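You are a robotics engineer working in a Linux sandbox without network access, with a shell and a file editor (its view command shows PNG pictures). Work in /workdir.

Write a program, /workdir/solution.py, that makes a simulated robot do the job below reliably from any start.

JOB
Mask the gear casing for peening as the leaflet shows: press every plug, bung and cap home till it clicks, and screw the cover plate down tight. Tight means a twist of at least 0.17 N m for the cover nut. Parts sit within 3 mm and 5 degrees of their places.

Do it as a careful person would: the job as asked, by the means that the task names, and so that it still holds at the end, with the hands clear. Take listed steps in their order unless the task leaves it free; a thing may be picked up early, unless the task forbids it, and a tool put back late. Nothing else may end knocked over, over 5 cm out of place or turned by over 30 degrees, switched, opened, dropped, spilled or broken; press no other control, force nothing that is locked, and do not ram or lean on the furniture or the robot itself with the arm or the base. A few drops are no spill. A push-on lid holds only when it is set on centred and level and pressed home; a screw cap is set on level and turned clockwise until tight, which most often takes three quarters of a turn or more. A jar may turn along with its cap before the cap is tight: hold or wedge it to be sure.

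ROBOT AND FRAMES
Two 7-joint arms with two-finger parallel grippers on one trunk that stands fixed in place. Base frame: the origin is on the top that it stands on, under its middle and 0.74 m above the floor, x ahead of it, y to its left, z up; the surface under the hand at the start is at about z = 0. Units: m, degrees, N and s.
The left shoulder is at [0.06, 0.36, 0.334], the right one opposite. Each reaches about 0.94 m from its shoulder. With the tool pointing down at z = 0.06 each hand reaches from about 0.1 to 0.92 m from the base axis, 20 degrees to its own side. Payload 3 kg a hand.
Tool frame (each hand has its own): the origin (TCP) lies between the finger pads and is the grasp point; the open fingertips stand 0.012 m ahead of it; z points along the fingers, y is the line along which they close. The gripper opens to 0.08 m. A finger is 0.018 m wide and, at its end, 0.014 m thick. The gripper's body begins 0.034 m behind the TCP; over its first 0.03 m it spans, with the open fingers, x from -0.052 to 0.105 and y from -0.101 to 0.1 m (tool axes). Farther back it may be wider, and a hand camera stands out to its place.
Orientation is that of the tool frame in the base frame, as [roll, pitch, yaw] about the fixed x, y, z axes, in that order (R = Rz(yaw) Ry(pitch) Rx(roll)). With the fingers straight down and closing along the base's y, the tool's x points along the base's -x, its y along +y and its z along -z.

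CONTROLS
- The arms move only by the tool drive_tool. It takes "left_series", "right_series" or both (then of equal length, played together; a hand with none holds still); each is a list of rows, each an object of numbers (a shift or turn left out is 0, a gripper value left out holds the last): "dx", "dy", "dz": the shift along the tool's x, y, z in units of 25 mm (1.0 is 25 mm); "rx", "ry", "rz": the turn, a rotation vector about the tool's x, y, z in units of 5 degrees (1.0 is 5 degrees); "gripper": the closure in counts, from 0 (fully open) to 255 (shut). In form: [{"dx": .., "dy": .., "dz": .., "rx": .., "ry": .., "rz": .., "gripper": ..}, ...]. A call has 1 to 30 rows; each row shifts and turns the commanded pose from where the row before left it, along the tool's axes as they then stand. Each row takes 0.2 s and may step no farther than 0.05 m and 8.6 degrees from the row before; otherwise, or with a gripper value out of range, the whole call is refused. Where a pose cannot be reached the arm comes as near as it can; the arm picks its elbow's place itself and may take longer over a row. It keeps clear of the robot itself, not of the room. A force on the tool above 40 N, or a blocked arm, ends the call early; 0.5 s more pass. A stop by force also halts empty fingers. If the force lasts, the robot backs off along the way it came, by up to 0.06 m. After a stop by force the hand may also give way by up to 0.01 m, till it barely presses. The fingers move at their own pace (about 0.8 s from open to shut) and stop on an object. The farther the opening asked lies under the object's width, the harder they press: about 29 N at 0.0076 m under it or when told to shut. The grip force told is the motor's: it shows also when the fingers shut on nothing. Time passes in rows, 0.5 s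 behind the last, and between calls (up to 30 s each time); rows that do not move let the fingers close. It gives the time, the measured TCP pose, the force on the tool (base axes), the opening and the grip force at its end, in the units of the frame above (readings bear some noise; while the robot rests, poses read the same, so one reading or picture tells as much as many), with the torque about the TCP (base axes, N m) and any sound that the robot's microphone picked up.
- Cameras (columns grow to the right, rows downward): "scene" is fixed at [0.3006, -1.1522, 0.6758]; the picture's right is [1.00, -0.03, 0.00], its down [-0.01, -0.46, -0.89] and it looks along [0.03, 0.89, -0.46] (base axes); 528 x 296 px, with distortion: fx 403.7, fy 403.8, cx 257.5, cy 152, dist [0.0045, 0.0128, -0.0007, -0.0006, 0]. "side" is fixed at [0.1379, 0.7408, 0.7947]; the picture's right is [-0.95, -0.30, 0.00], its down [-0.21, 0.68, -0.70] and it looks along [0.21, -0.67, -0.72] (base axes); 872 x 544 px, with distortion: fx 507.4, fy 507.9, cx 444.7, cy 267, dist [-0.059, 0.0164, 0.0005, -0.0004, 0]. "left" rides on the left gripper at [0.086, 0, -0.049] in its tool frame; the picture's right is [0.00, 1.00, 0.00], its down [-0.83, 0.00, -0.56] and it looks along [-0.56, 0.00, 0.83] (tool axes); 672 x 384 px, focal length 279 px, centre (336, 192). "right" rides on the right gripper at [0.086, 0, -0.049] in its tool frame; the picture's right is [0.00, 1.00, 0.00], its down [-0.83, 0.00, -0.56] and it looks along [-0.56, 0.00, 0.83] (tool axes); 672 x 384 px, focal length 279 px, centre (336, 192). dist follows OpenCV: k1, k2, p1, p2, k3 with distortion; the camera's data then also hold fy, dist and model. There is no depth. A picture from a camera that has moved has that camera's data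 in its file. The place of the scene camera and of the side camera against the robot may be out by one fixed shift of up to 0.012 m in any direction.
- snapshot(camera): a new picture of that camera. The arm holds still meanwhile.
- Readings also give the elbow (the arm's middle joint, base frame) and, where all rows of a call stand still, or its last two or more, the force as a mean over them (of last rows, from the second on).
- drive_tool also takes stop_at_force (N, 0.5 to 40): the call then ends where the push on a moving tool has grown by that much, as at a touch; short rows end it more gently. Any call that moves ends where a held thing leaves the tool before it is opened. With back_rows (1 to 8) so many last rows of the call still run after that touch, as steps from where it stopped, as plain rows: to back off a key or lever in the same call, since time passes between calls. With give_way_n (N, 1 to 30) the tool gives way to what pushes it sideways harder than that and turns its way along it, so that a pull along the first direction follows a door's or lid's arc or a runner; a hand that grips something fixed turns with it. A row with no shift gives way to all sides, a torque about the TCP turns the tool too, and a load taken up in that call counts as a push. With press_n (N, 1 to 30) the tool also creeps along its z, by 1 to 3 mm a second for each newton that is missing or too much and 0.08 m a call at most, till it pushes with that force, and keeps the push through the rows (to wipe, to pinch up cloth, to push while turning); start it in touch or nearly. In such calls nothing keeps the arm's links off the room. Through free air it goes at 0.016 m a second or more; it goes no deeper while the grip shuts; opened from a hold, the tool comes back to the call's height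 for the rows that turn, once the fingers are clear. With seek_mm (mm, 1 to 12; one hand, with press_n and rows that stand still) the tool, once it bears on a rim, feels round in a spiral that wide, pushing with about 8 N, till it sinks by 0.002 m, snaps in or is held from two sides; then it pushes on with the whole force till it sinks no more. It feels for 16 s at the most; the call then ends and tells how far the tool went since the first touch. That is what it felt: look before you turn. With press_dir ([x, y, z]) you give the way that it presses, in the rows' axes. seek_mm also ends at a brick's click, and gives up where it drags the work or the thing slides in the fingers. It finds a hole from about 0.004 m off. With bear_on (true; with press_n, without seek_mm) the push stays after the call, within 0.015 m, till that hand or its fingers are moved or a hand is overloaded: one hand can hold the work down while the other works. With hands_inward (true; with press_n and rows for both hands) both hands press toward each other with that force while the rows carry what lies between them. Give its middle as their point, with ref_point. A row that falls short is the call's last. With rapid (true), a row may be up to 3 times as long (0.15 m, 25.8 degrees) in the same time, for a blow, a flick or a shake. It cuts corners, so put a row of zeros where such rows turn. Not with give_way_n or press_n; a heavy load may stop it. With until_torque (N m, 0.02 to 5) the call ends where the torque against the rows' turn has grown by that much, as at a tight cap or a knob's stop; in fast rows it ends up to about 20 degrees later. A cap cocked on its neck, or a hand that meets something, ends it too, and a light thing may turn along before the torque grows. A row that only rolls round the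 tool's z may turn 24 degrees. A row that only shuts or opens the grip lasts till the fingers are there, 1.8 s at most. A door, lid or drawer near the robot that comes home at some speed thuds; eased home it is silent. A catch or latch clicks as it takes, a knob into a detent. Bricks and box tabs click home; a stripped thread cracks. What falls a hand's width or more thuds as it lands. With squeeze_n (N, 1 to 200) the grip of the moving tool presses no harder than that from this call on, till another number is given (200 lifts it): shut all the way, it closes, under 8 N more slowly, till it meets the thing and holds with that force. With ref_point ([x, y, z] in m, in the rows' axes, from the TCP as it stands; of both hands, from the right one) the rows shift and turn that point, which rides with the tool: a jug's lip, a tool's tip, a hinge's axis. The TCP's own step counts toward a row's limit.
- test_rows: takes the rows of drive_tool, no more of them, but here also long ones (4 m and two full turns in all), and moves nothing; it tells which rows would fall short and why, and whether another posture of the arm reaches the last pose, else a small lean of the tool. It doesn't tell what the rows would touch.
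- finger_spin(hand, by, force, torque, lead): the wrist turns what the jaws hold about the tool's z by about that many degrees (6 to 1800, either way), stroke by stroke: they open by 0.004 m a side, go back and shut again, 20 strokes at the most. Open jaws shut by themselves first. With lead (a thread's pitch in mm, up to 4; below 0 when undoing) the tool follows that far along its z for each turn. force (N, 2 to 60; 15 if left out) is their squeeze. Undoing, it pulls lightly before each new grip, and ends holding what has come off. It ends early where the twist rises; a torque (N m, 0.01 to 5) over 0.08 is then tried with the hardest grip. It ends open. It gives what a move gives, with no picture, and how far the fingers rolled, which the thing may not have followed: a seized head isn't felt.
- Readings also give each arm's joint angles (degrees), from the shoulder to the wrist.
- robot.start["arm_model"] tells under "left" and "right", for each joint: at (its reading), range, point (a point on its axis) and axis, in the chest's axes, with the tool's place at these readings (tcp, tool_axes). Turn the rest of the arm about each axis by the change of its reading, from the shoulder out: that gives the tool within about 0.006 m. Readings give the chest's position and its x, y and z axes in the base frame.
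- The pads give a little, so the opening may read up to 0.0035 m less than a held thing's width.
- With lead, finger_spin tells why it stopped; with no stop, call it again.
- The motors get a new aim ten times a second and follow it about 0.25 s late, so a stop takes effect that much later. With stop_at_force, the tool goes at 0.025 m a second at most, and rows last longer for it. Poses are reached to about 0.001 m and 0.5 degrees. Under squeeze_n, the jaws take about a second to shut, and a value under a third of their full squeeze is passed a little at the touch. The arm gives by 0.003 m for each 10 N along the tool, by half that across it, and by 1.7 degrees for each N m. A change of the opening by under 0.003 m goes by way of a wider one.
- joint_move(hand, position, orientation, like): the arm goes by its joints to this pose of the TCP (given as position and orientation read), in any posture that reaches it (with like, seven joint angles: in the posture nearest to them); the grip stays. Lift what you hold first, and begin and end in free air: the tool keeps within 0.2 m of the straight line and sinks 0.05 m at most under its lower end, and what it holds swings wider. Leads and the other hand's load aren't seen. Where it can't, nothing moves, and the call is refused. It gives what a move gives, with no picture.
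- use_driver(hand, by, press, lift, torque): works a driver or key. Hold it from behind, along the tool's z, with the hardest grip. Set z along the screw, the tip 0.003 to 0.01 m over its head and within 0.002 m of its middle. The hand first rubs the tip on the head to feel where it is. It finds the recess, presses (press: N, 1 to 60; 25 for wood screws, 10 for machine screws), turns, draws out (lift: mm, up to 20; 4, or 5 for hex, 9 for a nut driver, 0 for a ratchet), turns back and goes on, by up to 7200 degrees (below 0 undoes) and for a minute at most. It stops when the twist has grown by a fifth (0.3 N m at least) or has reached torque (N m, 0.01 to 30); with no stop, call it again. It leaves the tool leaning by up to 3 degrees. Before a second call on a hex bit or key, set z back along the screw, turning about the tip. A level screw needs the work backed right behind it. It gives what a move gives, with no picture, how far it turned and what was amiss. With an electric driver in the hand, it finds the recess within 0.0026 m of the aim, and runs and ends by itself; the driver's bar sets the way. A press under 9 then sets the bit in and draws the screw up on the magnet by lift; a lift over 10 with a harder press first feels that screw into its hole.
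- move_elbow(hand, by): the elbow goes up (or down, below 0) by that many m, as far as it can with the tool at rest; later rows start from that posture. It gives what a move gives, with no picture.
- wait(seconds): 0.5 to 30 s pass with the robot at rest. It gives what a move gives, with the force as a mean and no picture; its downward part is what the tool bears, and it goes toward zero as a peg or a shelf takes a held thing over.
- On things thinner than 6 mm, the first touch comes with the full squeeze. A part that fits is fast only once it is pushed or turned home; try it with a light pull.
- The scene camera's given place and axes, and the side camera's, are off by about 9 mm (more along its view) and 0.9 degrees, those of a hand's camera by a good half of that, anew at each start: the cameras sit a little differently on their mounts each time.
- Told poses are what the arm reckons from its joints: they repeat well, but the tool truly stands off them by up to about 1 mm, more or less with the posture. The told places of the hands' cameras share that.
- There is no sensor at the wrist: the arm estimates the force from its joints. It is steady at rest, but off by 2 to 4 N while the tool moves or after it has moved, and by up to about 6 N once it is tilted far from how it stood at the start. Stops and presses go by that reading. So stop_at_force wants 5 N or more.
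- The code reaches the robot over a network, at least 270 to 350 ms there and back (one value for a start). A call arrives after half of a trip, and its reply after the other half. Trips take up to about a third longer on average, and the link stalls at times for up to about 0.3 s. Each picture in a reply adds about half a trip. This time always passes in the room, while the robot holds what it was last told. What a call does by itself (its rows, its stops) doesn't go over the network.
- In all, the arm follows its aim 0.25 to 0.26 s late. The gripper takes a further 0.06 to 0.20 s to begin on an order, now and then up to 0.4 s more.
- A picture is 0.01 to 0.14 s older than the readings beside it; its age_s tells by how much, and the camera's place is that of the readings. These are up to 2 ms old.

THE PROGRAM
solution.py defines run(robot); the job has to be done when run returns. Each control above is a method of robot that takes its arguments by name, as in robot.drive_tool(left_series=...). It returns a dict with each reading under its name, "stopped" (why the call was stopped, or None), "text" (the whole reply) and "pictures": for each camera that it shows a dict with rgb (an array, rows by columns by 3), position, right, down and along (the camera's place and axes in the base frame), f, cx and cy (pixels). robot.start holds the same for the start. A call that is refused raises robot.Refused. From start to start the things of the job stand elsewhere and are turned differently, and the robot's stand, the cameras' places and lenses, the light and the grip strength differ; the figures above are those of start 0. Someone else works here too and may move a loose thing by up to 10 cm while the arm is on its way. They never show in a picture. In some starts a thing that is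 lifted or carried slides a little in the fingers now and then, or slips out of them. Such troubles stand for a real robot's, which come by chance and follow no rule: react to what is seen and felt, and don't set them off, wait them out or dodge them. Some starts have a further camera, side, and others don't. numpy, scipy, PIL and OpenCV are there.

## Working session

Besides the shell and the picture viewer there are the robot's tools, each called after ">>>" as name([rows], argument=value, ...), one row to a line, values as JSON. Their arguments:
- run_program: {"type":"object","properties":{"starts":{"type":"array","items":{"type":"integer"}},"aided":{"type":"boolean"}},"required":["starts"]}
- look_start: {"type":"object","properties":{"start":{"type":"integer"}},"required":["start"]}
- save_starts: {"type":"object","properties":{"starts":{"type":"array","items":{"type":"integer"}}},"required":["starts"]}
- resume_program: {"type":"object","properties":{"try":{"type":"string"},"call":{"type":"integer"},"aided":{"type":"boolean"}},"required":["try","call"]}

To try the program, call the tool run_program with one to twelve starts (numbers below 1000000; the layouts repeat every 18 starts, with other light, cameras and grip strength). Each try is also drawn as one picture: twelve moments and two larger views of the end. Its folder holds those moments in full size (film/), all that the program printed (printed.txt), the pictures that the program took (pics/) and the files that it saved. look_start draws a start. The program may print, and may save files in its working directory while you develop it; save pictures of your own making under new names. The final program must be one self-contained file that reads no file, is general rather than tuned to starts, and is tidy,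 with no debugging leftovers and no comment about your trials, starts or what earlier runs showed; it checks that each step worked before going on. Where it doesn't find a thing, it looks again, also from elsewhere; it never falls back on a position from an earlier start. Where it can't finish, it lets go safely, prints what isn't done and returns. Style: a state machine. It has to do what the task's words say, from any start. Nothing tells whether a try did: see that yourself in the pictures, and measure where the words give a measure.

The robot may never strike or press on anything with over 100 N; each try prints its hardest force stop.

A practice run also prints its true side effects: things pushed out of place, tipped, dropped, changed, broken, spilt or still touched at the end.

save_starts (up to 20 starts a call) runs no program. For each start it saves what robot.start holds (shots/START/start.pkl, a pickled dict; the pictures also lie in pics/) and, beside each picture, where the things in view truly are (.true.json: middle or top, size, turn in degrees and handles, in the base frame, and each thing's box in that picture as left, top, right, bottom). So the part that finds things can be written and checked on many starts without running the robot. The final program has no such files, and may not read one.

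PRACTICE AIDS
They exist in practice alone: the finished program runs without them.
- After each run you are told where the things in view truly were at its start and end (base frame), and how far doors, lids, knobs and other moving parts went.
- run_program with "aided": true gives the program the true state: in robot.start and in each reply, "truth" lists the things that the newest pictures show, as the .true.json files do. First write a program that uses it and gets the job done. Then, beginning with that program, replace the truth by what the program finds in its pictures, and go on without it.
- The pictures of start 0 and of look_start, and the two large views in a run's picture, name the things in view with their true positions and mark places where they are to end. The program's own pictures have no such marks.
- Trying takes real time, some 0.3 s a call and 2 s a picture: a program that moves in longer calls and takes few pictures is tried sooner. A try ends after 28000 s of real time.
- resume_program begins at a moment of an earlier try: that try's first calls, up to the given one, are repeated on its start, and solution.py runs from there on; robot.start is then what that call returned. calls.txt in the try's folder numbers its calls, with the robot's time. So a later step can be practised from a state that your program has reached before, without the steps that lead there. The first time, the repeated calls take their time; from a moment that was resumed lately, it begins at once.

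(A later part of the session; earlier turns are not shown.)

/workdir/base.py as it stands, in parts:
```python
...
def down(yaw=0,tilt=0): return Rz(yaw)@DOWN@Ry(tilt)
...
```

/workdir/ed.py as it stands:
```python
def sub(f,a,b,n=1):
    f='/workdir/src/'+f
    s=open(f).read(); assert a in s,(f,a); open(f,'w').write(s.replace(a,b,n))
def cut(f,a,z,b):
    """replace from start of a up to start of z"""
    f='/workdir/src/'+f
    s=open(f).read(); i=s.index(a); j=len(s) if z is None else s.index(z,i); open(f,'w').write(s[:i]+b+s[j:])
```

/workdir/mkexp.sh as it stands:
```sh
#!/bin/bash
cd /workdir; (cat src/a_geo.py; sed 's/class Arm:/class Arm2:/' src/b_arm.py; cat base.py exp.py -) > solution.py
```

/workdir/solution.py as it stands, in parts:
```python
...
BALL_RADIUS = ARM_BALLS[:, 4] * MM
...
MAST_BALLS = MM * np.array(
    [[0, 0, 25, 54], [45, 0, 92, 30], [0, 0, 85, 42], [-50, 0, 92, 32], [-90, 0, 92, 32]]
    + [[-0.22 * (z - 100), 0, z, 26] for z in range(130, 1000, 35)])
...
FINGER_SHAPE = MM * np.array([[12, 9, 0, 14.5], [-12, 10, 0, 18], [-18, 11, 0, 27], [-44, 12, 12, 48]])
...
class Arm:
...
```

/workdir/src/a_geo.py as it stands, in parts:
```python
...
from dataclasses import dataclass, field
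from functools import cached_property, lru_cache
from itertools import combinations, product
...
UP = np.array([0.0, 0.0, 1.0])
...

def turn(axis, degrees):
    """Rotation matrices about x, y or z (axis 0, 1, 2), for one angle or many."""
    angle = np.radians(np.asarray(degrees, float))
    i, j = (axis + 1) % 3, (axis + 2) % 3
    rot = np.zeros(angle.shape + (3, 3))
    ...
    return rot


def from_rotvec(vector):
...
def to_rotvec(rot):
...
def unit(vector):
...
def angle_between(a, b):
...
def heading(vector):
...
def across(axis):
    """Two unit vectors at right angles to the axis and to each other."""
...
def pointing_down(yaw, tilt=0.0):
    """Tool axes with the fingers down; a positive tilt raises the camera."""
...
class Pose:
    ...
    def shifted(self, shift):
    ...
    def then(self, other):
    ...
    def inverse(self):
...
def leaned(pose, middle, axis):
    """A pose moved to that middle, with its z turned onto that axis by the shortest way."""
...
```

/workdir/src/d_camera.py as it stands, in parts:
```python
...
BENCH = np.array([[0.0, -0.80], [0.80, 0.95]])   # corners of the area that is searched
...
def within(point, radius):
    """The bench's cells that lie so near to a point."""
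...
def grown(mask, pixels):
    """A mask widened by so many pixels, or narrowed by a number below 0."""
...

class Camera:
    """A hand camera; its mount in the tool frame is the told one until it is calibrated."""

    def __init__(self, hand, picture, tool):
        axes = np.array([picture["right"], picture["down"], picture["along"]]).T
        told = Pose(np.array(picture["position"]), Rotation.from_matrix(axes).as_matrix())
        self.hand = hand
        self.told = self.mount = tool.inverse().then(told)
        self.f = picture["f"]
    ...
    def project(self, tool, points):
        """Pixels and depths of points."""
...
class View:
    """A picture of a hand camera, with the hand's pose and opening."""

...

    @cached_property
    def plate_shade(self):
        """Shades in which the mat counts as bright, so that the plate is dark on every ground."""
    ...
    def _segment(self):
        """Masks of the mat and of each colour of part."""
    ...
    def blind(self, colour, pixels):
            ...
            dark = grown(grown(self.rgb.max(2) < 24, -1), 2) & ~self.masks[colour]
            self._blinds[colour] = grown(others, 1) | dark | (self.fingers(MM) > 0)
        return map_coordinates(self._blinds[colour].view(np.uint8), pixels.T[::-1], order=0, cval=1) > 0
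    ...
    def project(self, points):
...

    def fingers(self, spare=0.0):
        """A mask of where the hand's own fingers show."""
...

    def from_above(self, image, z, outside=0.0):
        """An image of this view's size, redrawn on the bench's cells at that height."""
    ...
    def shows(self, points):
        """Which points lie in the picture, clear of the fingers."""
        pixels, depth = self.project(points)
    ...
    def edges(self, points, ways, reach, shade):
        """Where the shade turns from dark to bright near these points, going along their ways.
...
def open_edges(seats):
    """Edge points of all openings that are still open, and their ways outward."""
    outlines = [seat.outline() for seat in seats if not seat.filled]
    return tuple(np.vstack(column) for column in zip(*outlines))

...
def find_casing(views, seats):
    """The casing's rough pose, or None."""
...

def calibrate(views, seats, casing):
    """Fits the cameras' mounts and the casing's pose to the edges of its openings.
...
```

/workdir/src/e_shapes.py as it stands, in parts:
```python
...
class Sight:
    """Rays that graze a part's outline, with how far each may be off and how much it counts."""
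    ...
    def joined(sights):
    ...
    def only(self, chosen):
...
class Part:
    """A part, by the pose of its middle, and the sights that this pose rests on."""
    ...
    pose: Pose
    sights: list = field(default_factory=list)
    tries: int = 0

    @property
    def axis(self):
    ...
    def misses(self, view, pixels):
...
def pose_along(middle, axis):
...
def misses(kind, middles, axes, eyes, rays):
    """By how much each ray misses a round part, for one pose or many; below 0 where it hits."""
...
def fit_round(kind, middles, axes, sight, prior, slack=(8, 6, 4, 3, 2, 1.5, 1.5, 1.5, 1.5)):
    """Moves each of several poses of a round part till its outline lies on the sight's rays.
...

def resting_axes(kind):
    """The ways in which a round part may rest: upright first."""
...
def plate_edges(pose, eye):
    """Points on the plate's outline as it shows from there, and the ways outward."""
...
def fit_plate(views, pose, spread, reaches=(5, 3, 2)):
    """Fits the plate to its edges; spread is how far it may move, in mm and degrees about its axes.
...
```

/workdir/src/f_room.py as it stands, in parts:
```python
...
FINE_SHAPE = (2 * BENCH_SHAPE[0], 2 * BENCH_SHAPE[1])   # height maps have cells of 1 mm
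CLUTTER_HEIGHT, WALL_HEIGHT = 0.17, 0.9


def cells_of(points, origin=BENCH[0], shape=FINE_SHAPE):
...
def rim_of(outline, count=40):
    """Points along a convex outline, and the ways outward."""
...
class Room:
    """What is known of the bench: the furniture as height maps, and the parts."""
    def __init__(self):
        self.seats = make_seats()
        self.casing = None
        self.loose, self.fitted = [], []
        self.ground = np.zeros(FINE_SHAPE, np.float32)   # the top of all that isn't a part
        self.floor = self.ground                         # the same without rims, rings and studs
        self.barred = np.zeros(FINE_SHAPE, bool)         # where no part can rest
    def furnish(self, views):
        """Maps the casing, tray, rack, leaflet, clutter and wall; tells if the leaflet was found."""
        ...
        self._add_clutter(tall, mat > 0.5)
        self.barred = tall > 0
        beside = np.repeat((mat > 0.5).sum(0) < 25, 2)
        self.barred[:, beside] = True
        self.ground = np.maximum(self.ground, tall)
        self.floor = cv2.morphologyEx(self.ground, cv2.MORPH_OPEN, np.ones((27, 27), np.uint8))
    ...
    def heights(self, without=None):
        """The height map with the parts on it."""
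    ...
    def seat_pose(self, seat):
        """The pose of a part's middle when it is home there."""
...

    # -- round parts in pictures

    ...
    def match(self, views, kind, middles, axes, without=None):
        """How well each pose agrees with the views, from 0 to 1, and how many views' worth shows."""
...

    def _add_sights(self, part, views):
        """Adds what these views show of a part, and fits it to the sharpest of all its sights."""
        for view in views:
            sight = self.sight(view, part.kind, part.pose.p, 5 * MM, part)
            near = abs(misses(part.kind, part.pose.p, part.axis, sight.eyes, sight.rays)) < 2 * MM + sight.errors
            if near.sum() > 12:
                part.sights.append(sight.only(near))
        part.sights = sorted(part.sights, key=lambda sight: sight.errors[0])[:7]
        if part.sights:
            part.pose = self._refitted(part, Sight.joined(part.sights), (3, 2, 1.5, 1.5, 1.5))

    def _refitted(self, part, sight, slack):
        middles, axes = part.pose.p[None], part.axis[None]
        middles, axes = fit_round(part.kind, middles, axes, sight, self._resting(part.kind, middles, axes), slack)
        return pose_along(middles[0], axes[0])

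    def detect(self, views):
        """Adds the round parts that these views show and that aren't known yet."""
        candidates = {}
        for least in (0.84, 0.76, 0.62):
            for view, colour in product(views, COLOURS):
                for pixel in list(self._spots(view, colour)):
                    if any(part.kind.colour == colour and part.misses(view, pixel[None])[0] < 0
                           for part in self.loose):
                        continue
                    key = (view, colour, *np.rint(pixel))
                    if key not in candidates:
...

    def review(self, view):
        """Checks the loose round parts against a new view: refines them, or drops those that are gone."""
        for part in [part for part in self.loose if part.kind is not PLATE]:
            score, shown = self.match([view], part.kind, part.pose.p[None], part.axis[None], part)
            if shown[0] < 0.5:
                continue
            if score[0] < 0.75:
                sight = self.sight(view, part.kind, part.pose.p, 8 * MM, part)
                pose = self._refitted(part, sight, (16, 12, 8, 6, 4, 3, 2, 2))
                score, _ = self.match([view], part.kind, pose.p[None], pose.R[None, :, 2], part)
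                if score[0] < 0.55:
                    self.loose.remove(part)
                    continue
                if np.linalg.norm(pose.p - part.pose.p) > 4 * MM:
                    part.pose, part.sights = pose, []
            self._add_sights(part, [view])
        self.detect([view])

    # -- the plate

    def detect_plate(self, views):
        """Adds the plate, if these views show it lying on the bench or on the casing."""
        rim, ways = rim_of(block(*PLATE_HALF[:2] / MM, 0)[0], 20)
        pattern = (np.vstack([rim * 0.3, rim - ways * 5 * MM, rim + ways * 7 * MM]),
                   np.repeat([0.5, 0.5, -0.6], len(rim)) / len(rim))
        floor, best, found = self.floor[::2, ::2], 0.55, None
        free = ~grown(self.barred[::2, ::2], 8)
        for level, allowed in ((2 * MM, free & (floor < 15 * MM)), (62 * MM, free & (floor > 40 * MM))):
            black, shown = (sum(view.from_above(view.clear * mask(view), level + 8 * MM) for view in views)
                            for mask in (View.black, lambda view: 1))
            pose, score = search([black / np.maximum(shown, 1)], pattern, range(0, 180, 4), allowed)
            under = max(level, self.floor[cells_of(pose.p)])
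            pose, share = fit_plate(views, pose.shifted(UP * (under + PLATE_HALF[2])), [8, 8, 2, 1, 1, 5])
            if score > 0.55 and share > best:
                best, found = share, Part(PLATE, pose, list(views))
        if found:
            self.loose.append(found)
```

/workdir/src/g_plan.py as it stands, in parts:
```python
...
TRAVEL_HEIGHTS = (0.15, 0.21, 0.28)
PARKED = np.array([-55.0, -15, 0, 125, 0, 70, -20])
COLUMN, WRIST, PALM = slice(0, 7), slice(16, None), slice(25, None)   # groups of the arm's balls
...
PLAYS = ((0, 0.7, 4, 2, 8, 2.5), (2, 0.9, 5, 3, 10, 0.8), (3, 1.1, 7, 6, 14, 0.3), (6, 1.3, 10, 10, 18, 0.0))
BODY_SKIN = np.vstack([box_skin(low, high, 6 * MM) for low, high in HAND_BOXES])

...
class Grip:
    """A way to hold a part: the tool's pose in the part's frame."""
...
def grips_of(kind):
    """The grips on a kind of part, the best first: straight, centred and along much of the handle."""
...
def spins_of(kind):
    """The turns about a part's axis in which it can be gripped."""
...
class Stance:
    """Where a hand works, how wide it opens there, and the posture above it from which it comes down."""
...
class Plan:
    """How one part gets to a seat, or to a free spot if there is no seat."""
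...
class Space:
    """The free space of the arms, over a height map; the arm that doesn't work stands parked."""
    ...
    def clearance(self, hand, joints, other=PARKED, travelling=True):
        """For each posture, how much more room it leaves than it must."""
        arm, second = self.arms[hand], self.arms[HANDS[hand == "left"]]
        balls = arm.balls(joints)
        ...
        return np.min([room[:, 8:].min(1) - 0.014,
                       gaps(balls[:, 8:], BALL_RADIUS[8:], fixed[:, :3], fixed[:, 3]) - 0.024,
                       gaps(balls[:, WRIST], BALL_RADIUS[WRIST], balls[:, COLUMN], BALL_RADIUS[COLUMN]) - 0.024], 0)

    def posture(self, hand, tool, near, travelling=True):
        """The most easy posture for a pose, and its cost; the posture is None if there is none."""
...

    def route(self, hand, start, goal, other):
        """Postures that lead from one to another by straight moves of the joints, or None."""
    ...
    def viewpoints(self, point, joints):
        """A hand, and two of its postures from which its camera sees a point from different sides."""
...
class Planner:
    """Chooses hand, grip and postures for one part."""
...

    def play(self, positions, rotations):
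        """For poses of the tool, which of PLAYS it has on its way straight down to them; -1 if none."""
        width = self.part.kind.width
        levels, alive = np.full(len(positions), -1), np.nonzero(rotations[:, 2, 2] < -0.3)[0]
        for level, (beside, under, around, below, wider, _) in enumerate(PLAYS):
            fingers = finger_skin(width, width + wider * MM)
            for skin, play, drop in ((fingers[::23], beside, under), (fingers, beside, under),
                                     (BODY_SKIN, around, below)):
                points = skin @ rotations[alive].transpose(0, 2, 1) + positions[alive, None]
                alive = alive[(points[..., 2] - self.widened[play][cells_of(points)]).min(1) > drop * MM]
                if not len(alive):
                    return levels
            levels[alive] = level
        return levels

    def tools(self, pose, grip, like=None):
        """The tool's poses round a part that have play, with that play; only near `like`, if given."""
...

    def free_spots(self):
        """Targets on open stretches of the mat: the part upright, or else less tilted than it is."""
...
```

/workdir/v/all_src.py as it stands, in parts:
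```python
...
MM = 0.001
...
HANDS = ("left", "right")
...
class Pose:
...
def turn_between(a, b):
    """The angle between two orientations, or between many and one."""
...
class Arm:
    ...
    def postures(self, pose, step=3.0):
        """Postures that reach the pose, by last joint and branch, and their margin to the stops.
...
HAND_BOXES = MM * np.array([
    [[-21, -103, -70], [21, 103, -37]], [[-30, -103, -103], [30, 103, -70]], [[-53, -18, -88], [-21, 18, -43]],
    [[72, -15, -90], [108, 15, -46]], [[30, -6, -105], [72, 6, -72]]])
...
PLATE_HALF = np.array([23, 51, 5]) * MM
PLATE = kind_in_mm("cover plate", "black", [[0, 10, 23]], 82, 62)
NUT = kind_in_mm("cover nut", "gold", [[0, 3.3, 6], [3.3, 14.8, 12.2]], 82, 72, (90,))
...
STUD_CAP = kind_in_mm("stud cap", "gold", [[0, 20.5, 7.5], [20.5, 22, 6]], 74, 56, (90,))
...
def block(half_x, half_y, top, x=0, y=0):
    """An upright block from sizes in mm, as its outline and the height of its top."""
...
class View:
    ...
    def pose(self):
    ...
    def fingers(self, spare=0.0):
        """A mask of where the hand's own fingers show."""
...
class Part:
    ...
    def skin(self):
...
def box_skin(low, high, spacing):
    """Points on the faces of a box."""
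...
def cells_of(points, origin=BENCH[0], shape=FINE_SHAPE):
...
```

```bash
cd /workdir && python3 - <<'E'
from ed import *
sub('g_plan.py','fixed[:, :3], fixed[:, 3]) - 0.024','fixed[:, :3], fixed[:, 3]) - 0.021')
sub('g_plan.py','BALL_RADIUS[COLUMN]) - 0.024','BALL_RADIUS[COLUMN]) - 0.021')
cut('g_plan.py','    def posture(self, hand, tool','    def route(','''    def posture(self, hand, tool, near, heights=None):
        """The easiest posture for a pose and its cost, or None.

        With heights, it is the posture at one of them from which the hand can come straight down.
        """
        arm = self.arms[hand]
        low, margin = arm.postures(tool)
        low, margin = low[margin > 5], margin[margin > 5]
        efforts = ((low[:, 2] / 80) ** 2 + (low[:, 4] / 90) ** 2 + np.maximum(20 - margin, 0) / 10
                   + np.maximum(25 - abs(low[:, 5]), 0) / 15 + np.maximum(100 - low[:, 3], 0) / 50)
        for height in (heights or tool.p[2:]) if len(low) else ():
            high, margin = arm.postures(Pose(np.r_[tool.p[:2], height], tool.R))
            high = high[margin > 5]
            changes = np.linalg.norm(high[:, None] - low, axis=2)
            follows, change = changes.argmin(1), changes.min(1)
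            costs = efforts[follows] + change / 100 + abs(high - near).max(1) / 400
            order = [i for i in costs.argsort() if change[i] < 50]
            for some in (order[:8], order[8::3]):
                spare = self.clearance(hand, low[follows[some]], travelling=False) if some else np.zeros(0)
                if (spare > 0).any():
                    spare = np.minimum(spare, self.clearance(hand, high[some]))
                    totals = np.where(spare > 0, costs[some] + np.maximum(0.025 - spare, 0) / 0.02, np.inf)
                    if totals.min() < np.inf:
                        return high[some[totals.argmin()]], totals.min()
        return None, np.inf

''')
cut('g_plan.py','    def tools(self, pose','    def free_spots','''    def stances(self, hands, pose, grip, like=None):
        """For each hand that has one, its best stance with that grip on the part at a pose.

        If `like` is given, only stances that are turned about as that pose count.
        """
        frames = pose.R @ spins_of(self.part.kind)
        positions, rotations = frames @ grip.tool.p + pose.p, frames @ grip.tool.R
        known = [self._postures.setdefault((*pose.p, *pose.R[:, 2], grip.tilt, spin), {})
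                 for spin in range(len(frames))]
        hopeful = np.array([any(postures.get(hand, (0, 0))[1] < np.inf for hand in hands) for postures in known])
        if like is not None:
            hopeful &= turn_between(rotations, like.R) < 17
        levels = self.play(positions, rotations, np.nonzero(hopeful)[0])
        best = {}
        for hand, spin in product(hands, np.argsort(-levels, kind="stable")[:(levels >= 0).sum()]):
            *_, wider, cost = PLAYS[levels[spin]]
            if hand in best and cost + 0.25 > best[hand].cost:
                continue
            tool = Pose(positions[spin], rotations[spin])
            if hand not in known[spin]:
                known[spin][hand] = self.space.posture(hand, tool, self.joints[hand], TRAVEL_HEIGHTS)
            above, effort = known[spin][hand]
            if cost + effort < (best[hand].cost if hand in best else np.inf):
                best[hand] = Stance(cost + effort, tool, self.part.kind.width + wider * MM, above)
        return best

    def plan(self, targets, hands=HANDS, like=None):
        """The best plan to bring the part to one of the targets (seat, pose, cost), or None."""
        best, enough, tried = None, np.inf, Counter()
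        for grip in grips_of(self.part.kind):
            if grip.cost > enough:
                break
            picks = self.stances(hands, self.part.pose, grip, like) if tried[grip.tilt] < 6 else {}
            tried[grip.tilt] += bool(picks)
            for seat, target, extra in targets:
                bound = best.cost - grip.cost - extra - 0.25 if best else np.inf
                able = [hand for hand in picks if picks[hand].cost < bound]
                for hand, place in (self.stances(able, target, grip) if able else {}).items():
                    cost = grip.cost + extra + picks[hand].cost + place.cost
                    if not best or cost < best.cost:
                        best = Plan(cost, hand, self.part, seat, target, picks[hand], place)
                        enough = (grip.cost + cost + extra - 1.2) / 2
        return best

''')
sub('g_plan.py','''    def play(self, positions, rotations):
        """For poses of the tool, which of PLAYS it has on its way straight down to them; -1 if none."""
        width = self.part.kind.width
        levels, alive = np.full(len(positions), -1), np.nonzero(rotations[:, 2, 2] < -0.3)[0]''','''    def play(self, positions, rotations, chosen):
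        """For the chosen poses of the tool, which of PLAYS it has on its way straight down; else -1."""
        width = self.part.kind.width
        levels, alive = np.full(len(positions), -1), chosen[rotations[chosen, 2, 2] < -0.3]''')
sub('g_plan.py','''            for skin, play, drop in ((fingers[::23], beside, under), (fingers, beside, under),
                                     (BODY_SKIN, around, below)):
                points = skin @ rotations[alive].transpose(0, 2, 1) + positions[alive, None]
                alive = alive[(points[..., 2] - self.widened[play][cells_of(points)]).min(1) > drop * MM]
                if not len(alive):
                    return levels
''','''            for stride, (skin, play, drop) in product((23, 1), ((fingers, beside, under), (BODY_SKIN, around, below))):
                if not len(alive):
                    return levels
                points = skin[::stride] @ rotations[alive].transpose(0, 2, 1) + positions[alive, None]
                alive = alive[(points[..., 2] - self.widened[play][cells_of(points)]).min(1) > drop * MM]
''')
sub('g_plan.py','''BODY_SKIN = np.vstack([box_skin(low, high, 6 * MM) for low, high in HAND_BOXES])''','''BODY_SKIN = np.vstack([box_skin(low, high, 7 * MM) for low, high in HAND_BOXES])''')
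E
python3 -m cProfile -s tottime t7.py 0 2>&1 | head -32 | cut -c1-200
```

```text
start 0
cover plate [ 292. -215.    9.] t  1 l c3.2 0.8 0.7 th0 o0.0 z13.6 w14 [ 67  26   1 111  -1  44 -21] [ 53   6   1 142   0  32  54] [1, 1] 0.4s 0.0
cover nut   [ 160. -150.    8.] t  1 l c2.2 0.8 0.2 th0 o0.0 z13.9 w18 [ 59  13  19 133  -7  36  39] [ 49   9   2 138  -1  33  51] [1, 1] 0.5s 0.0
cover nut   [ 455. -245.   11.] t  0 l c2.4 0.7 0.5 th0 o0.0 z13.9 w18 [57 42  0 83  0 55 42] [ 62   3  -4 146   0  31  57] [1, 1] 0.3s 0.0
small bung  [ 502. -189.   16.] t  1 l c2.2 0.6 0.8 th0 o0.0 z27.2 w18 [53 39 -2 89  1 52 51] [ 57  -3 -10 154  -1  29  63] [1, 1] 0.5s 0.0
large bung  [190.  70.  16.] t  1 r c3.0 1.7 0.4 th0 o0.0 z27.2 w18 [  67    2    7  147   -2   31 -105] [  54   19    7  123   -3   38 -102] [1, 1] 0.5s 0.0
wide plug   [394. 454.  13.] t 72 l c6.9 3.1 0.5 th63 o4.5 z28.7 w8 [ -36   -6   17  154    9   48 -108] [ -2  12   8 142  43  80  21] [1, 1] 1.2s 0.0
wide plug   [388. 483.  17.] t  3 l c2.9 0.4 0.8 th21 o0.0 z30.2 w18 [-13  -5  -7 153  -6  50 -15] [ 40 -10  -6 159  -6  52  -6] [1, 1] 1.9s 0.0
stud cap    [ 337. -415.   11.] t  1 r c3.5 0.5 1.2 th35 o0.0 z18.1 w18 [ -4  -5  -8 153   1  66   3] [ 35  30  12 103   4  81  15] [1, 1] 7.1s 0.0
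stud cap    [477. -73.  11.] t  1 r c2.9 0.3 1.0 th14 o0.0 z16.6 w18 [ 28  14   4 128   8  50  27] [ 50  28   3 106  12  55  45] [1, 1] 1.4s 0.0
stud cap    [ 246. -418.   11.] t  1 r c4.3 1.3 1.0 th42 o0.0 z16.6 w18 [  0 -13 -12 164 -10  71  -3] [ 55  23   7 115  -1  84   3] [1, 1] 3.7s 0.0
stud cap    [ 178. -322.   11.] t  0 l c6.0 2.5 1.6 th28 o0.0 z19.6 w10 [ 28  54  56 100 -22  41 -66] [  39   -7    2  156   14   58 -165] [3, 2] 3.4s 0.2
small plug  [515. 309.  16.] t  0 l c2.4 1.4 0.2 th0 o0.0 z27.2 w18 [  5   3   1 146   0  31 -54] [  46   16    4  128   -2   37 -189] [1, 1] 0.4s 0.0
small plug  [232. 203.  26.] t  0 r c2.0 0.8 0.4 th0 o0.0 z27.2 w14 [ 68  21   5 119  -3  39  75] [ 53  31   5 102  -4  47 -45] [1, 1] 0.5s 0.0
small plug  [201. 272.  16.] t  0 r c3.0 0.9 0.4 th21 o0.0 z30.2 w18 [ 35  39  42 105  -6  46 -90] [  35   24   13  114   17   54 -129] [1, 1] 2.2s 0.0
small plug  [268. 404.  16.] t  0 l c3.7 1.0 0.5 th42 o1.5 z31.7 w18 [-23 -10  16 161  -3  70  -6] [ 73  24  -4 113 -13  83 -15] [1, 1] 3.6s 0.0
small plug  [441. 446.  16.] t  0 l c2.9 0.5 0.7 th14 o0.0 z30.2 w18 [-23  -1   9 149   5  46  12] [ 47  -8   7 157  -1  45  -6] [1, 1] 1.8s 0.0
small plug  [240. 361.  16.] t  0 r c3.8 1.4 0.5 th28 o0.0 z30.2 w18 [ 28  59  55  94 -39  33 -30] [  58   34    8   96   12   74 -150] [3, 2] 3.2s 0.2
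         13833255 function calls (13815837 primitive calls) in 42.877 seconds

   Ordered by: internal time

   ncalls  tottime  percall  cumtime  percall filename:lineno(function)
     8752    3.843    0.000    7.442    0.001 all_src.py:1252(play)
   343751    3.711    0.000    3.711    0.000 {method 'reduce' of 'numpy.ufunc' objects}
      226    2.991    0.013    2.991    0.013 {filter2D}
   373596    2.879    0.000    3.134    0.000 all_src.py:28(turn)
    21089    2.788    0.000    3.771    0.000 all_src.py:777(cells_of)
    17291    2.759    0.000    8.450    0.000 all_src.py:181(postures)
    28782    2.007    0.000    4.796    0.000 all_src.py:175(balls)
    28782    1.674    0.000    3.866    0.000 all_src.py:1085(gaps)
    74815    1.463    0.000    2.059    0.000 _index_tricks_impl.py:344(__getitem__)
```

```bash
cd /workdir && python3 - <<'E'
from ed import *
# ---- views know where the robot hides things
cut('d_camera.py','''    """A picture of a hand camera, with the hand's pose''','''    @cached_property
    def plate_shade''','''    """A picture of a hand camera, with the hand's pose and opening and the balls that fill the robot."""

    def __init__(self, camera, tool, opening, rgb, robot):
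        self.camera, self.tool, self.opening, self.rgb, self.robot = camera, tool, opening, rgb, robot
        self.shade = np.log(cv2.GaussianBlur(rgb.mean(2, dtype=np.float32), (0, 0), 0.6) + 25)
        self.mat, self.masks = self._segment()
        self._covers, self._blinds, self._clear = {}, {}, (None, None)

    @property
    def clear(self):
        """A mask of where the robot is well out of the way."""
        if self._clear[0] is not self.camera.mount:
            self._clear = self.camera.mount, 1 - self.hidden(3 * MM)
        return self._clear[1]

''')
sub('d_camera.py','(self.fingers(MM) > 0)','(self.hidden(MM) > 0)')
cut('d_camera.py','    def fingers(self','    def from_above','''    def hidden(self, spare):
        """A mask of where the hand's own fingers and the rest of the robot show."""
        outlines = [self.tool.place([[x * (half + spare), side * (self.opening / 2 + y), z + spare]
                                     for z, half, inner, outer in piece
                                     for x in (-1, 1) for y in (inner - spare, outer + spare)])
                    for side in (-1, 1) for piece in zip(FINGER_SHAPE, FINGER_SHAPE[1:])]
        circle = turn(2, np.arange(0, 360, 30))[:, :2, 0]
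        outlines += [ball[:3] + ball[3] * circle @ across(unit(ball[:3] - self.pose.p)) for ball in self.robot]
        mask = np.zeros(self.shade.shape, np.uint8)
        for pixels, depth in map(self.project, outlines):
            if depth.min() > 0.01:
                cv2.fillConvexPoly(mask, cv2.convexHull(np.round(pixels).astype(np.int32)), 1)
        return mask

    def hollow(self, point, radius):
        """How much darker than the gold round it the picture is at a point."""
        pixel, depth = self.project(point)
        size = 2 * int(1.2 * radius * self.camera.f / depth) + 3
        gold = self.shade * self.masks["gold"]
        dark = cv2.morphologyEx(gold, cv2.MORPH_BLACKHAT, cv2.getStructuringElement(cv2.MORPH_ELLIPSE, (size, size)))
        return cv2.getRectSubPix(dark * self.masks["gold"], (size // 2, size // 2), pixel.tolist()).max()

''')
sub('d_camera.py','clear of the fingers."""','clear of the robot."""')
sub('d_camera.py','''def calibrate(views''','''def casing_shift(view, seats, casing):
    """By how much the casing seems shifted in a close view; that takes up the arm's own error there."""
    points, ways = open_edges(seats)
    points, ways = casing.place(points), ways @ casing.R.T
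    covered = grown(np.any(list(view.masks.values()), axis=0), 3).view(np.uint8)
    steep = unit(view.pose.p - points)[:, 2] > 0.62
    chosen = steep & (map_coordinates(covered, view.project(points)[0].T[::-1], order=0) == 0)
    points, ways, shift = points[chosen], ways[chosen], np.zeros(3)
    for reach in (5, 3, 2) if len(points) else ():
        found, pixels, normal = view.edges(points + shift, ways, reach, view.shade)

        def misfit(values):
            moved, _ = view.project(points[found] + np.r_[values, 0] * MM)
            return np.r_[((moved - pixels) * normal).sum(1), values]

        shift[:2] = least_squares(misfit, shift[:2] / MM, loss="cauchy", f_scale=0.7).x * MM
    return shift


def calibrate(views''')
sub('d_camera.py','''    return tuple(np.vstack(column) for column in zip(*outlines))''','''    return tuple(np.vstack(column) for column in zip(*outlines, np.zeros((2, 0, 3))))''')
sub('e_shapes.py','''    sights: list = field(default_factory=list)
    tries: int = 0
''','''    sights: list = field(default_factory=list)
    examined: bool = False   # it was looked at closely from two sides
    proof: float = 0.0       # how surely a cap's open end is where the pose has it
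''')
sub('e_shapes.py','''def resting_axes(kind):''','''def fit_held(kind, pose, tool, sight):
    """Fits a round part between the fingers; the pads keep it centred and square to them."""
    def prior(middles, axes):
        return np.concatenate([(middles - pose.p) @ tool.R / (np.array([0.6, 0.2, 1.5]) * MM),
                               (axes - pose.R[:, 2]) @ tool.R / [0.04, 0.015, 0.04]], -1)

    middles, axes = fit_round(kind, pose.p[None], pose.R[None, :, 2], sight, prior,
                              (20, 16, 12, 8, 6, 4, 3, 2, 2))
    return leaned(pose, middles[0], axes[0])


def resting_axes(kind):''')
# ---- room
sub('f_room.py','''        self.ground = np.zeros(FINE_SHAPE, np.float32)   # the top of all that isn't a part
''','''        # The top of all that isn't a part; till the bench is mapped, its back counts as tall.
        ahead = BENCH[0, 0] + np.indices(FINE_SHAPE, np.float32)[0] * MM
        self.ground = np.clip(1.75 * (ahead - 0.46), 0.09, 0.28)
''')
sub('f_room.py','''        self.barred = tall > 0
        beside = np.repeat((mat > 0.5).sum(0) < 25, 2)
        self.barred[:, beside] = True
''','''        self.barred = tall > 0
        self.barred[:, np.repeat((mat > 0.5).sum(0) < 25, 2)] = True
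''')
cut('f_room.py','    def _add_sights(','    def _refitted','''    def _add_sights(self, part, views):
        """Adds what these views show of a part, and fits it to the sharpest of all its sights."""
        for view in views:
            sight = self.sight(view, part.kind, part.pose.p, 5 * MM, part)
            near = abs(misses(part.kind, part.pose.p, part.axis, sight.eyes, sight.rays)) < 2 * MM + sight.errors
            if near.sum() > 12:
                part.sights.append(sight.only(near))
        part.sights = sorted(part.sights, key=lambda sight: sight.errors[0])[:7]
        if part.sights:
            part.pose = self._refitted(part, Sight.joined(part.sights), (3, 2, 1.5, 1.5, 1.5))
        if part.kind is STUD_CAP:
            self._find_open_end(part, views)

    @staticmethod
    def _find_open_end(cap, views):
        """Turns a cap's pose over if the dark hole shows at the other end."""
        for view in views:
            toward = view.pose.p - cap.pose.p
            facing = cap.axis @ unit(toward)
            end = cap.pose.p + np.sign(facing) * cap.axis * cap.kind.length / 2
            if abs(facing) > 0.3 and view.shows(end[None])[0]:
                cap.proof -= facing * (min(view.hollow(end, 4 * MM), 0.4) - 0.2) / (toward @ toward)
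        if cap.proof < 0:
            cap.pose, cap.proof = cap.pose.then(Pose(np.zeros(3), turn(0, 180))), -cap.proof

''')
sub('f_room.py','return pose_along(middles[0], axes[0])','return leaned(part.pose, middles[0], axes[0])')
cut('f_room.py','    def review(self','    # -- the plate','''    def review(self, view):
        """Checks the loose parts near a new view: refines them, drops those that are gone, adds new ones."""
        for part in [part for part in self.loose if np.linalg.norm(part.pose.p - view.pose.p) < 0.3]:
            if not (self._review_plate if part.kind is PLATE else self._review_round)(part, view):
                self.loose.remove(part)
        self.detect([view])

    def _review_round(self, part, view):
        score, shown = self.match([view], part.kind, part.pose.p[None], part.axis[None], part)
        if shown[0] < 0.5:
            return True
        if score[0] < 0.75:
            sight = self.sight(view, part.kind, part.pose.p, 8 * MM, part)
            pose = self._refitted(part, sight, (16, 12, 8, 6, 4, 3, 2, 2))
            if self.match([view], part.kind, pose.p[None], pose.R[None, :, 2], part)[0][0] < 0.6:
                return False
            if np.linalg.norm(pose.p - part.pose.p) > 4 * MM:
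                part.pose, part.sights, part.examined = pose, [], False
        self._add_sights(part, [view])
        return True

    def shows_at(self, view, kind, pose):
        """Whether a view agrees with a part at that pose; one that can't show it does."""
        if kind is PLATE:
            fitted, share = fit_plate([view], pose, [3, 3, 0.3, 0.3, 0.3, 2])
            return (view.shows(pose.place(plate_edges(pose, view.pose.p)[0])).mean() < 0.5
                    or share > 0.4 and np.linalg.norm(fitted.p - pose.p) < 3 * MM)
        own = next((part for part in self.fitted if np.linalg.norm(part.pose.p - pose.p) < 9 * MM), None)
        score, shown = self.match([view], kind, pose.p[None], pose.R[None, :, 2], own)
        return shown[0] < 0.3 or score[0] > 0.6

    def in_hand(self, view, kind, pose):
        """The pose of a held part that is believed to be near that pose, or None if it doesn't show."""
        if kind is PLATE:
            pose, share = fit_plate([view], pose, [0.2, 4, 1, 2, 0.2, 0.2], (6, 4, 2))
            return pose if share > 0.25 else None
        pose = fit_held(kind, pose, view.tool, self.sight(view, kind, pose.p, 8 * MM))
        return pose if self.match([view], kind, pose.p[None], pose.R[None, :, 2])[0][0] > 0.5 else None

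''')
cut('f_room.py','    def detect_plate(',None,'''    def detect_plate(self, views):
        """Adds the plate, if these views show it lying on the bench or on the casing."""
        rim, ways = rim_of(block(*PLATE_HALF[:2] / MM, 0)[0], 20)
        pattern = (np.vstack([rim * 0.3, rim - ways * 5 * MM, rim + ways * 7 * MM]),
                   np.repeat([0.5, 0.5, -0.6], len(rim)) / len(rim))
        floor, best, found = self.floor[::2, ::2], 0.5, None
        free = ~grown(self.barred[::2, ::2], 8)
        for level, allowed in ((2 * MM, free & (floor < 15 * MM)), (62 * MM, free & (floor > 40 * MM))):
            black, shown = (sum(view.from_above(view.clear * mask(view), level + 8 * MM) for view in views)
                            for mask in (View.black, lambda view: 1))
            for _ in range(3):
                pose, score = search([black / np.maximum(shown, 1)], pattern, range(0, 180, 5), allowed)
                if score < 0.5:
                    break
                allowed = allowed & ~within(pose.p, 0.04)
                under = max(level, self.floor[cells_of(pose.p)])
                pose, share = fit_plate(views, pose.shifted(UP * (under + PLATE_HALF[2])), PLATE_SPREAD, (5, 4, 3, 2))
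                if share > best:
                    best, found = share, Part(PLATE, pose, list(views))
        if found:
            self.loose.append(found)

    @staticmethod
    def _review_plate(plate, view):
        if view.shows(plate.pose.place(plate_edges(plate.pose, view.pose.p)[0])).mean() < 0.6:
            return True
        pose, share = fit_plate([view], plate.pose, [3, 3, 0.5, 1, 1, 2])
        plate.sights = sorted(plate.sights + [view], key=lambda view: np.linalg.norm(view.pose.p - pose.p))[:6]
        plate.pose, _ = fit_plate(plate.sights, pose, PLATE_SPREAD, (3, 2))
        return share > 0.45
''')
sub('f_room.py','CLUTTER_HEIGHT, WALL_HEIGHT = 0.17, 0.9\n','CLUTTER_HEIGHT, WALL_HEIGHT = 0.17, 0.9\nPLATE_SPREAD = (8, 8, 2, 1.5, 1.5, 5)\n')
E
cat > src/h_rig.py <<'E'


# ------------------------------------------------------------------ moving

ROW_TIME, ROW_SHIFT, ROW_TURN, MOST_ROWS = 0.2, 25 * MM, 5.0, 30
FULL_OPENING = 80 * MM
CONTACT_SPEED, CAREFUL_SPEED, FREE_SPEED = 0.008, 0.025, 0.15


class Halted(Exception):
    """A move was refused, found no way, or was stopped by something."""


class Rig:
    """The robot: its readings, its hand cameras and its moves."""

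    def __init__(self, robot):
        self.robot, self.readings = robot, dict(robot.start)
        chest = np.array(robot.start["chest position"])
        self.arms = {hand: Arm(hand, robot.start["arm_model"][hand], chest) for hand in HANDS}
        self.cameras = {hand: Camera(hand, robot.start["pictures"][hand], self.tool(hand)) for hand in HANDS}

    def call(self, control, **arguments):
        try:
            reply = getattr(self.robot, control)(**arguments)
        except self.robot.Refused as refusal:
            raise Halted(str(refusal)) from None
        self.readings.update(reply)
        return reply

    def tool(self, hand):
        axes = Rotation.from_euler("xyz", self.readings[f"{hand}_orientation"], degrees=True).as_matrix()
        return Pose(np.array(self.readings[f"{hand}_position"]), axes)

    def opening(self, hand):
        return self.readings[f"{hand}_gripper_width"]

    @property
    def joints(self):
        return {hand: np.array(self.readings[f"{hand}_joint angles"]) for hand in HANDS}

    def view(self, hand, picture):
        """A picture that was taken at the present readings."""
        camera, balls = self.cameras[hand], [MAST_BALLS]
        for name, arm in self.arms.items():
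            links = np.c_[arm.balls(self.joints[name])[0], BALL_RADIUS]
            balls += [arm.foot, links[:WRIST.start] if name == hand else links]
        tool = Pose(self.tool(hand).p, axes_of(picture) @ camera.told.R.T)
        return View(camera, tool, self.opening(hand), picture["rgb"], np.vstack(balls))

    def look(self, hand):
        self.call("wait", seconds=0.5)
        return self.view(hand, self.call("snapshot", camera=hand)["pictures"][hand])

    def drive(self, hand, rows, **options):
        """Plays rows till they end or are stopped; the reply's text holds that of all calls."""
        text = ""
        for first in range(0, len(rows), MOST_ROWS):
            reply = self.call("drive_tool", **{f"{hand}_series": rows[first:first + MOST_ROWS]}, **options)
            text += reply["text"]
            if reply["stopped"]:
                break
        return {**reply, "text": text}

    @staticmethod
    def rows(start, end, speed):
        """Rows along the straight line between two poses."""
        shift, spin = end.p - start.p, to_rotvec(start.R.T @ end.R)
        count = int(max(np.linalg.norm(shift) / (speed * ROW_TIME), np.degrees(np.linalg.norm(spin)) / 7)) + 1
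        return [dict(zip(("dx", "dy", "dz", "rx", "ry", "rz"),
                         np.r_[shift @ start.R @ from_rotvec(spin * row / count) / ROW_SHIFT / count,
                               np.degrees(spin) / ROW_TURN / count].tolist())) for row in range(count)]

    @staticmethod
    def closure(opening):
        return {"gripper": round(255 * (1 - np.clip(opening / FULL_OPENING, 0, 1)))}

    def set_fingers(self, hand, opening):
        self.drive(hand, [self.closure(opening)])

    def glide(self, hand, pose, speed=FREE_SPEED, opening=None):
        """Moves straight to a pose through free air."""
        rows = self.rows(self.tool(hand), pose, speed)
        if opening is not None:
            rows[0].update(self.closure(opening))
        reply = self.drive(hand, rows + [{}])
        if reply["stopped"] or np.linalg.norm(self.tool(hand).p - pose.p) > 5 * MM:
            raise Halted(reply["stopped"] or "the hand fell short")

    def trim(self, hand, pose):
        """Moves to a pose close by, and takes out what is left of the error."""
        for _ in range(3):
            self.glide(hand, pose, 2 * CAREFUL_SPEED)
            if np.linalg.norm((self.tool(hand).p - pose.p)[:2]) < 0.4 * MM:
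                break

    def lower(self, hand, pose, slow_over, force):
        """Moves straight down to a pose, slowly at the end; a push of that force ends it."""
        tool = self.tool(hand)
        near = pose.shifted(UP * min(slow_over, tool.p[2] - pose.p[2]))
        rows = self.rows(tool, near, CAREFUL_SPEED) + self.rows(near, pose, CONTACT_SPEED)
        return self.drive(hand, rows + [{}], stop_at_force=force)

    def lift(self, hand, height):
        tool = self.tool(hand)
        if tool.p[2] < height:
            self.glide(hand, Pose(np.r_[tool.p[:2], height], tool.R))

    def travel(self, hand, goal, space):
        """Brings an arm into a posture by a way that is clear of the room and of the robot."""
        start = self.joints[hand]
        if abs(start - goal).max() < 3:
            return
        route = space.route(hand, start, goal, self.joints[other_hand(hand)])
        if route is None:
            raise Halted("there is no clear way")
        for stop in route:
            self._swing(hand, stop)

    def _swing(self, hand, joints, halvings=2):
        """A straight move of the joints; one that is refused is tried in halves."""
        pose = self.arms[hand].tool(joints)
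        try:
            reply = self.call("joint_move", hand=hand, position=pose.p.tolist(), like=joints.tolist(),
                              orientation=Rotation.from_matrix(pose.R).as_euler("xyz", degrees=True).tolist())
        except Halted:
            if not halvings:
                raise
            for stop in ((self.joints[hand] + joints) / 2, joints):
                self._swing(hand, stop, halvings - 1)
        else:
            if reply["stopped"]:
                raise Halted(reply["stopped"])
E
cat > src/i_job.py <<'E'


# ---------------------------------------------------------- state machine

class State(Enum):
    SURVEY = auto()      # map the bench, calibrate the cameras, find the parts
    CHOOSE = auto()      # plan the next part of the leaflet
    SEARCH = auto()      # look for parts again, from other places
    EXAMINE = auto()     # look at one part closely from two sides
    APPROACH = auto()    # go over the part and see that it is still there
    GRIP = auto()
    CARRY = auto()       # go over its place and see how it sits in the fingers
    SET = auto()         # put it on its seat and drive it home
    LAY = auto()         # put it on a free spot, to grip it better from there
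    RELEASE = auto()
    TIGHTEN = auto()     # screw a nut down
    RECOVER = auto()     # get the hand clear after a halted move
    INSPECT = auto()     # look over the finished casing
    FINISH = auto()
    DONE = auto()


# Poses for the survey: x, y to the hand's own side, z, tilt.
WIDE_VIEWS = ((0.38, 0.52, 0.30, 34), (0.40, 0.46, 0.30, 6), (0.40, 0.14, 0.30, 8), (0.33, 0.17, 0.27, 45))
LOOK_HEIGHT = 0.05                     # how far over its goal the hand stops to look
PRESS_FORCES = (22, 32)
THREAD_PITCH, SNUG_TORQUE, TIGHT_TORQUE = 1 * MM, 0.14, 0.22
STROKE = (-175.0, 90.0)                # the range of the last joint that screwing uses
MOST_TRIES, MOST_SEARCHES, MOST_HALTS = 5, 3, 25


class Job:
    """Each state is the method of its name, which gives the next state."""

    def __init__(self, robot):
        self.rig, self.room = Rig(robot), Room()
        self.space = Space(self.rig.arms, self.room.heights())
        self.hand = HANDS[0]
        self.part = self.plan = None
        self.held = None               # the pose of the held part in the tool frame
        self.searches = self.halts = self.inspections = 0
        self.random = np.random.default_rng(0)

    def run(self):
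        state = State.SURVEY
        while state is not State.DONE:
            try:
                state = getattr(self, state.name.lower())()
            except Halted as halt:
                print(f"{state.name.lower()}: {halt}")
                self.halts += 1
                ending = state is State.FINISH or self.halts > MOST_HALTS
                state = State.DONE if state is State.FINISH else State.FINISH if ending else State.RECOVER
        missing = [seat.kind.name for seat in self.room.seats if not seat.done]
        print(f"Not done: {', '.join(missing)}." if missing else "The casing is masked.")

    # -- helpers

    def go(self, hand, posture):
        """Parks the other arm, and brings this one into a posture."""
        self.hand = hand
        self.rig.travel(other_hand(hand), PARKED, self.space)
        self.rig.travel(hand, posture, self.space)

    def views_from(self, hand, poses):
        """Pictures from those of the poses that the hand can reach."""
        views = []
        for pose in poses:
            posture, _ = self.space.posture(hand, pose, self.rig.joints[hand])
            if posture is not None:
                self.go(hand, posture)
                views.append(self.rig.look(hand))
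        return views

    def wide_views(self, hand, scatter):
        side = self.rig.arms[hand].side
        offsets = self.random.uniform(-1, 1, (len(WIDE_VIEWS), 3)) * [0.05, 0.08, 60] * scatter
        return self.views_from(hand, [Pose(np.array([x + dx, side * y + 0.04 + dy, z]), pointing_down(yaw, tilt))
                                      for (x, y, z, tilt), (dx, dy, yaw) in zip(WIDE_VIEWS, offsets)])

    def casing_views(self, hand, yaws):
        middle = self.room.casing.p + UP * 0.2
        return self.views_from(hand, [Pose(middle + turn(2, yaw)[:, 0] * 0.01, pointing_down(yaw, 18)) for yaw in yaws])

    def remap(self):
        self.space = Space(self.rig.arms, self.room.heights())

    def planner(self, part):
        return Planner(self.space, self.room, part, self.rig.joints)

    def rise(self):
        """Lifts the working hand straight up to where it may travel."""
        for height in TRAVEL_HEIGHTS:
            self.rig.lift(self.hand, height)
            joints = self.rig.joints
            if self.space.clearance(self.hand, joints[self.hand][None], joints[other_hand(self.hand)])[0] > -0.005:
                break

    def holding(self):
        """Whether the fingers are shut on something as wide as the part."""
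        return abs(self.rig.opening(self.hand) + MM - self.part.kind.width) < 3 * MM

    def let_go(self):
        """Opens the fingers a little, and lifts the hand."""
        self.rig.set_fingers(self.hand, max(self.rig.opening(self.hand), self.part.kind.width) + 9 * MM)
        self.held = None
        self.rise()

    def lost(self):
        """The part isn't between the fingers any more."""
        print(f"The {self.part.kind.name} has left the fingers.")
        self.let_go()
        return State.SEARCH

    # -- looking

    def survey(self):
        rig, room = self.rig, self.room
        views = [] if self.halts else [rig.view(hand, rig.robot.start["pictures"][hand]) for hand in HANDS]
        for hand in HANDS:
            tool = rig.tool(hand)
            rig.glide(hand, Pose(np.array([min(tool.p[0], 0.42), tool.p[1], max(tool.p[2], 0.34)]), tool.R))
        close = []
        for hand in ("right", "left"):
            views += self.wide_views(hand, scatter=bool(self.halts))
            room.casing = room.casing or find_casing(views, room.seats)
            if room.casing is None:
                raise Halted("the casing doesn't show")
            close += self.casing_views(hand, (-75, 0, 75))
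        casing, misfit = calibrate(close + views, room.seats, room.casing)
        room.casing = casing if misfit < 0.6 else None
        if room.casing is None or not room.furnish(views + close):
            raise Halted("the pictures don't fit the casing and its leaflet")
        room.surveyed = True
        room.detect(views + close)
        room.detect_plate(views + close)
        return State.CHOOSE

    def search(self):
        self.searches += 1
        self.remap()
        views = self.casing_views(self.hand, (-60, 60))
        for hand in (self.hand, other_hand(self.hand)):
            views += self.wide_views(hand, scatter=self.searches > 1)
        self.room.loose = []
        self.room.detect(views)
        if not self.room.seats[0].filled:
            self.room.detect_plate(views)
        return State.CHOOSE

    def examine(self):
        self.part.examined = True
        hand, postures = self.space.viewpoints(self.part.pose.p, self.rig.joints)
        for posture in postures:
            self.go(hand, posture)
            self.room.review(self.rig.look(hand))
        return State.CHOOSE

    def inspect(self):
        self.inspections += 1
        views = self.casing_views(self.hand, (-50, 50))
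        for seat in self.room.seats:
            pose = self.room.seat_pose(seat)
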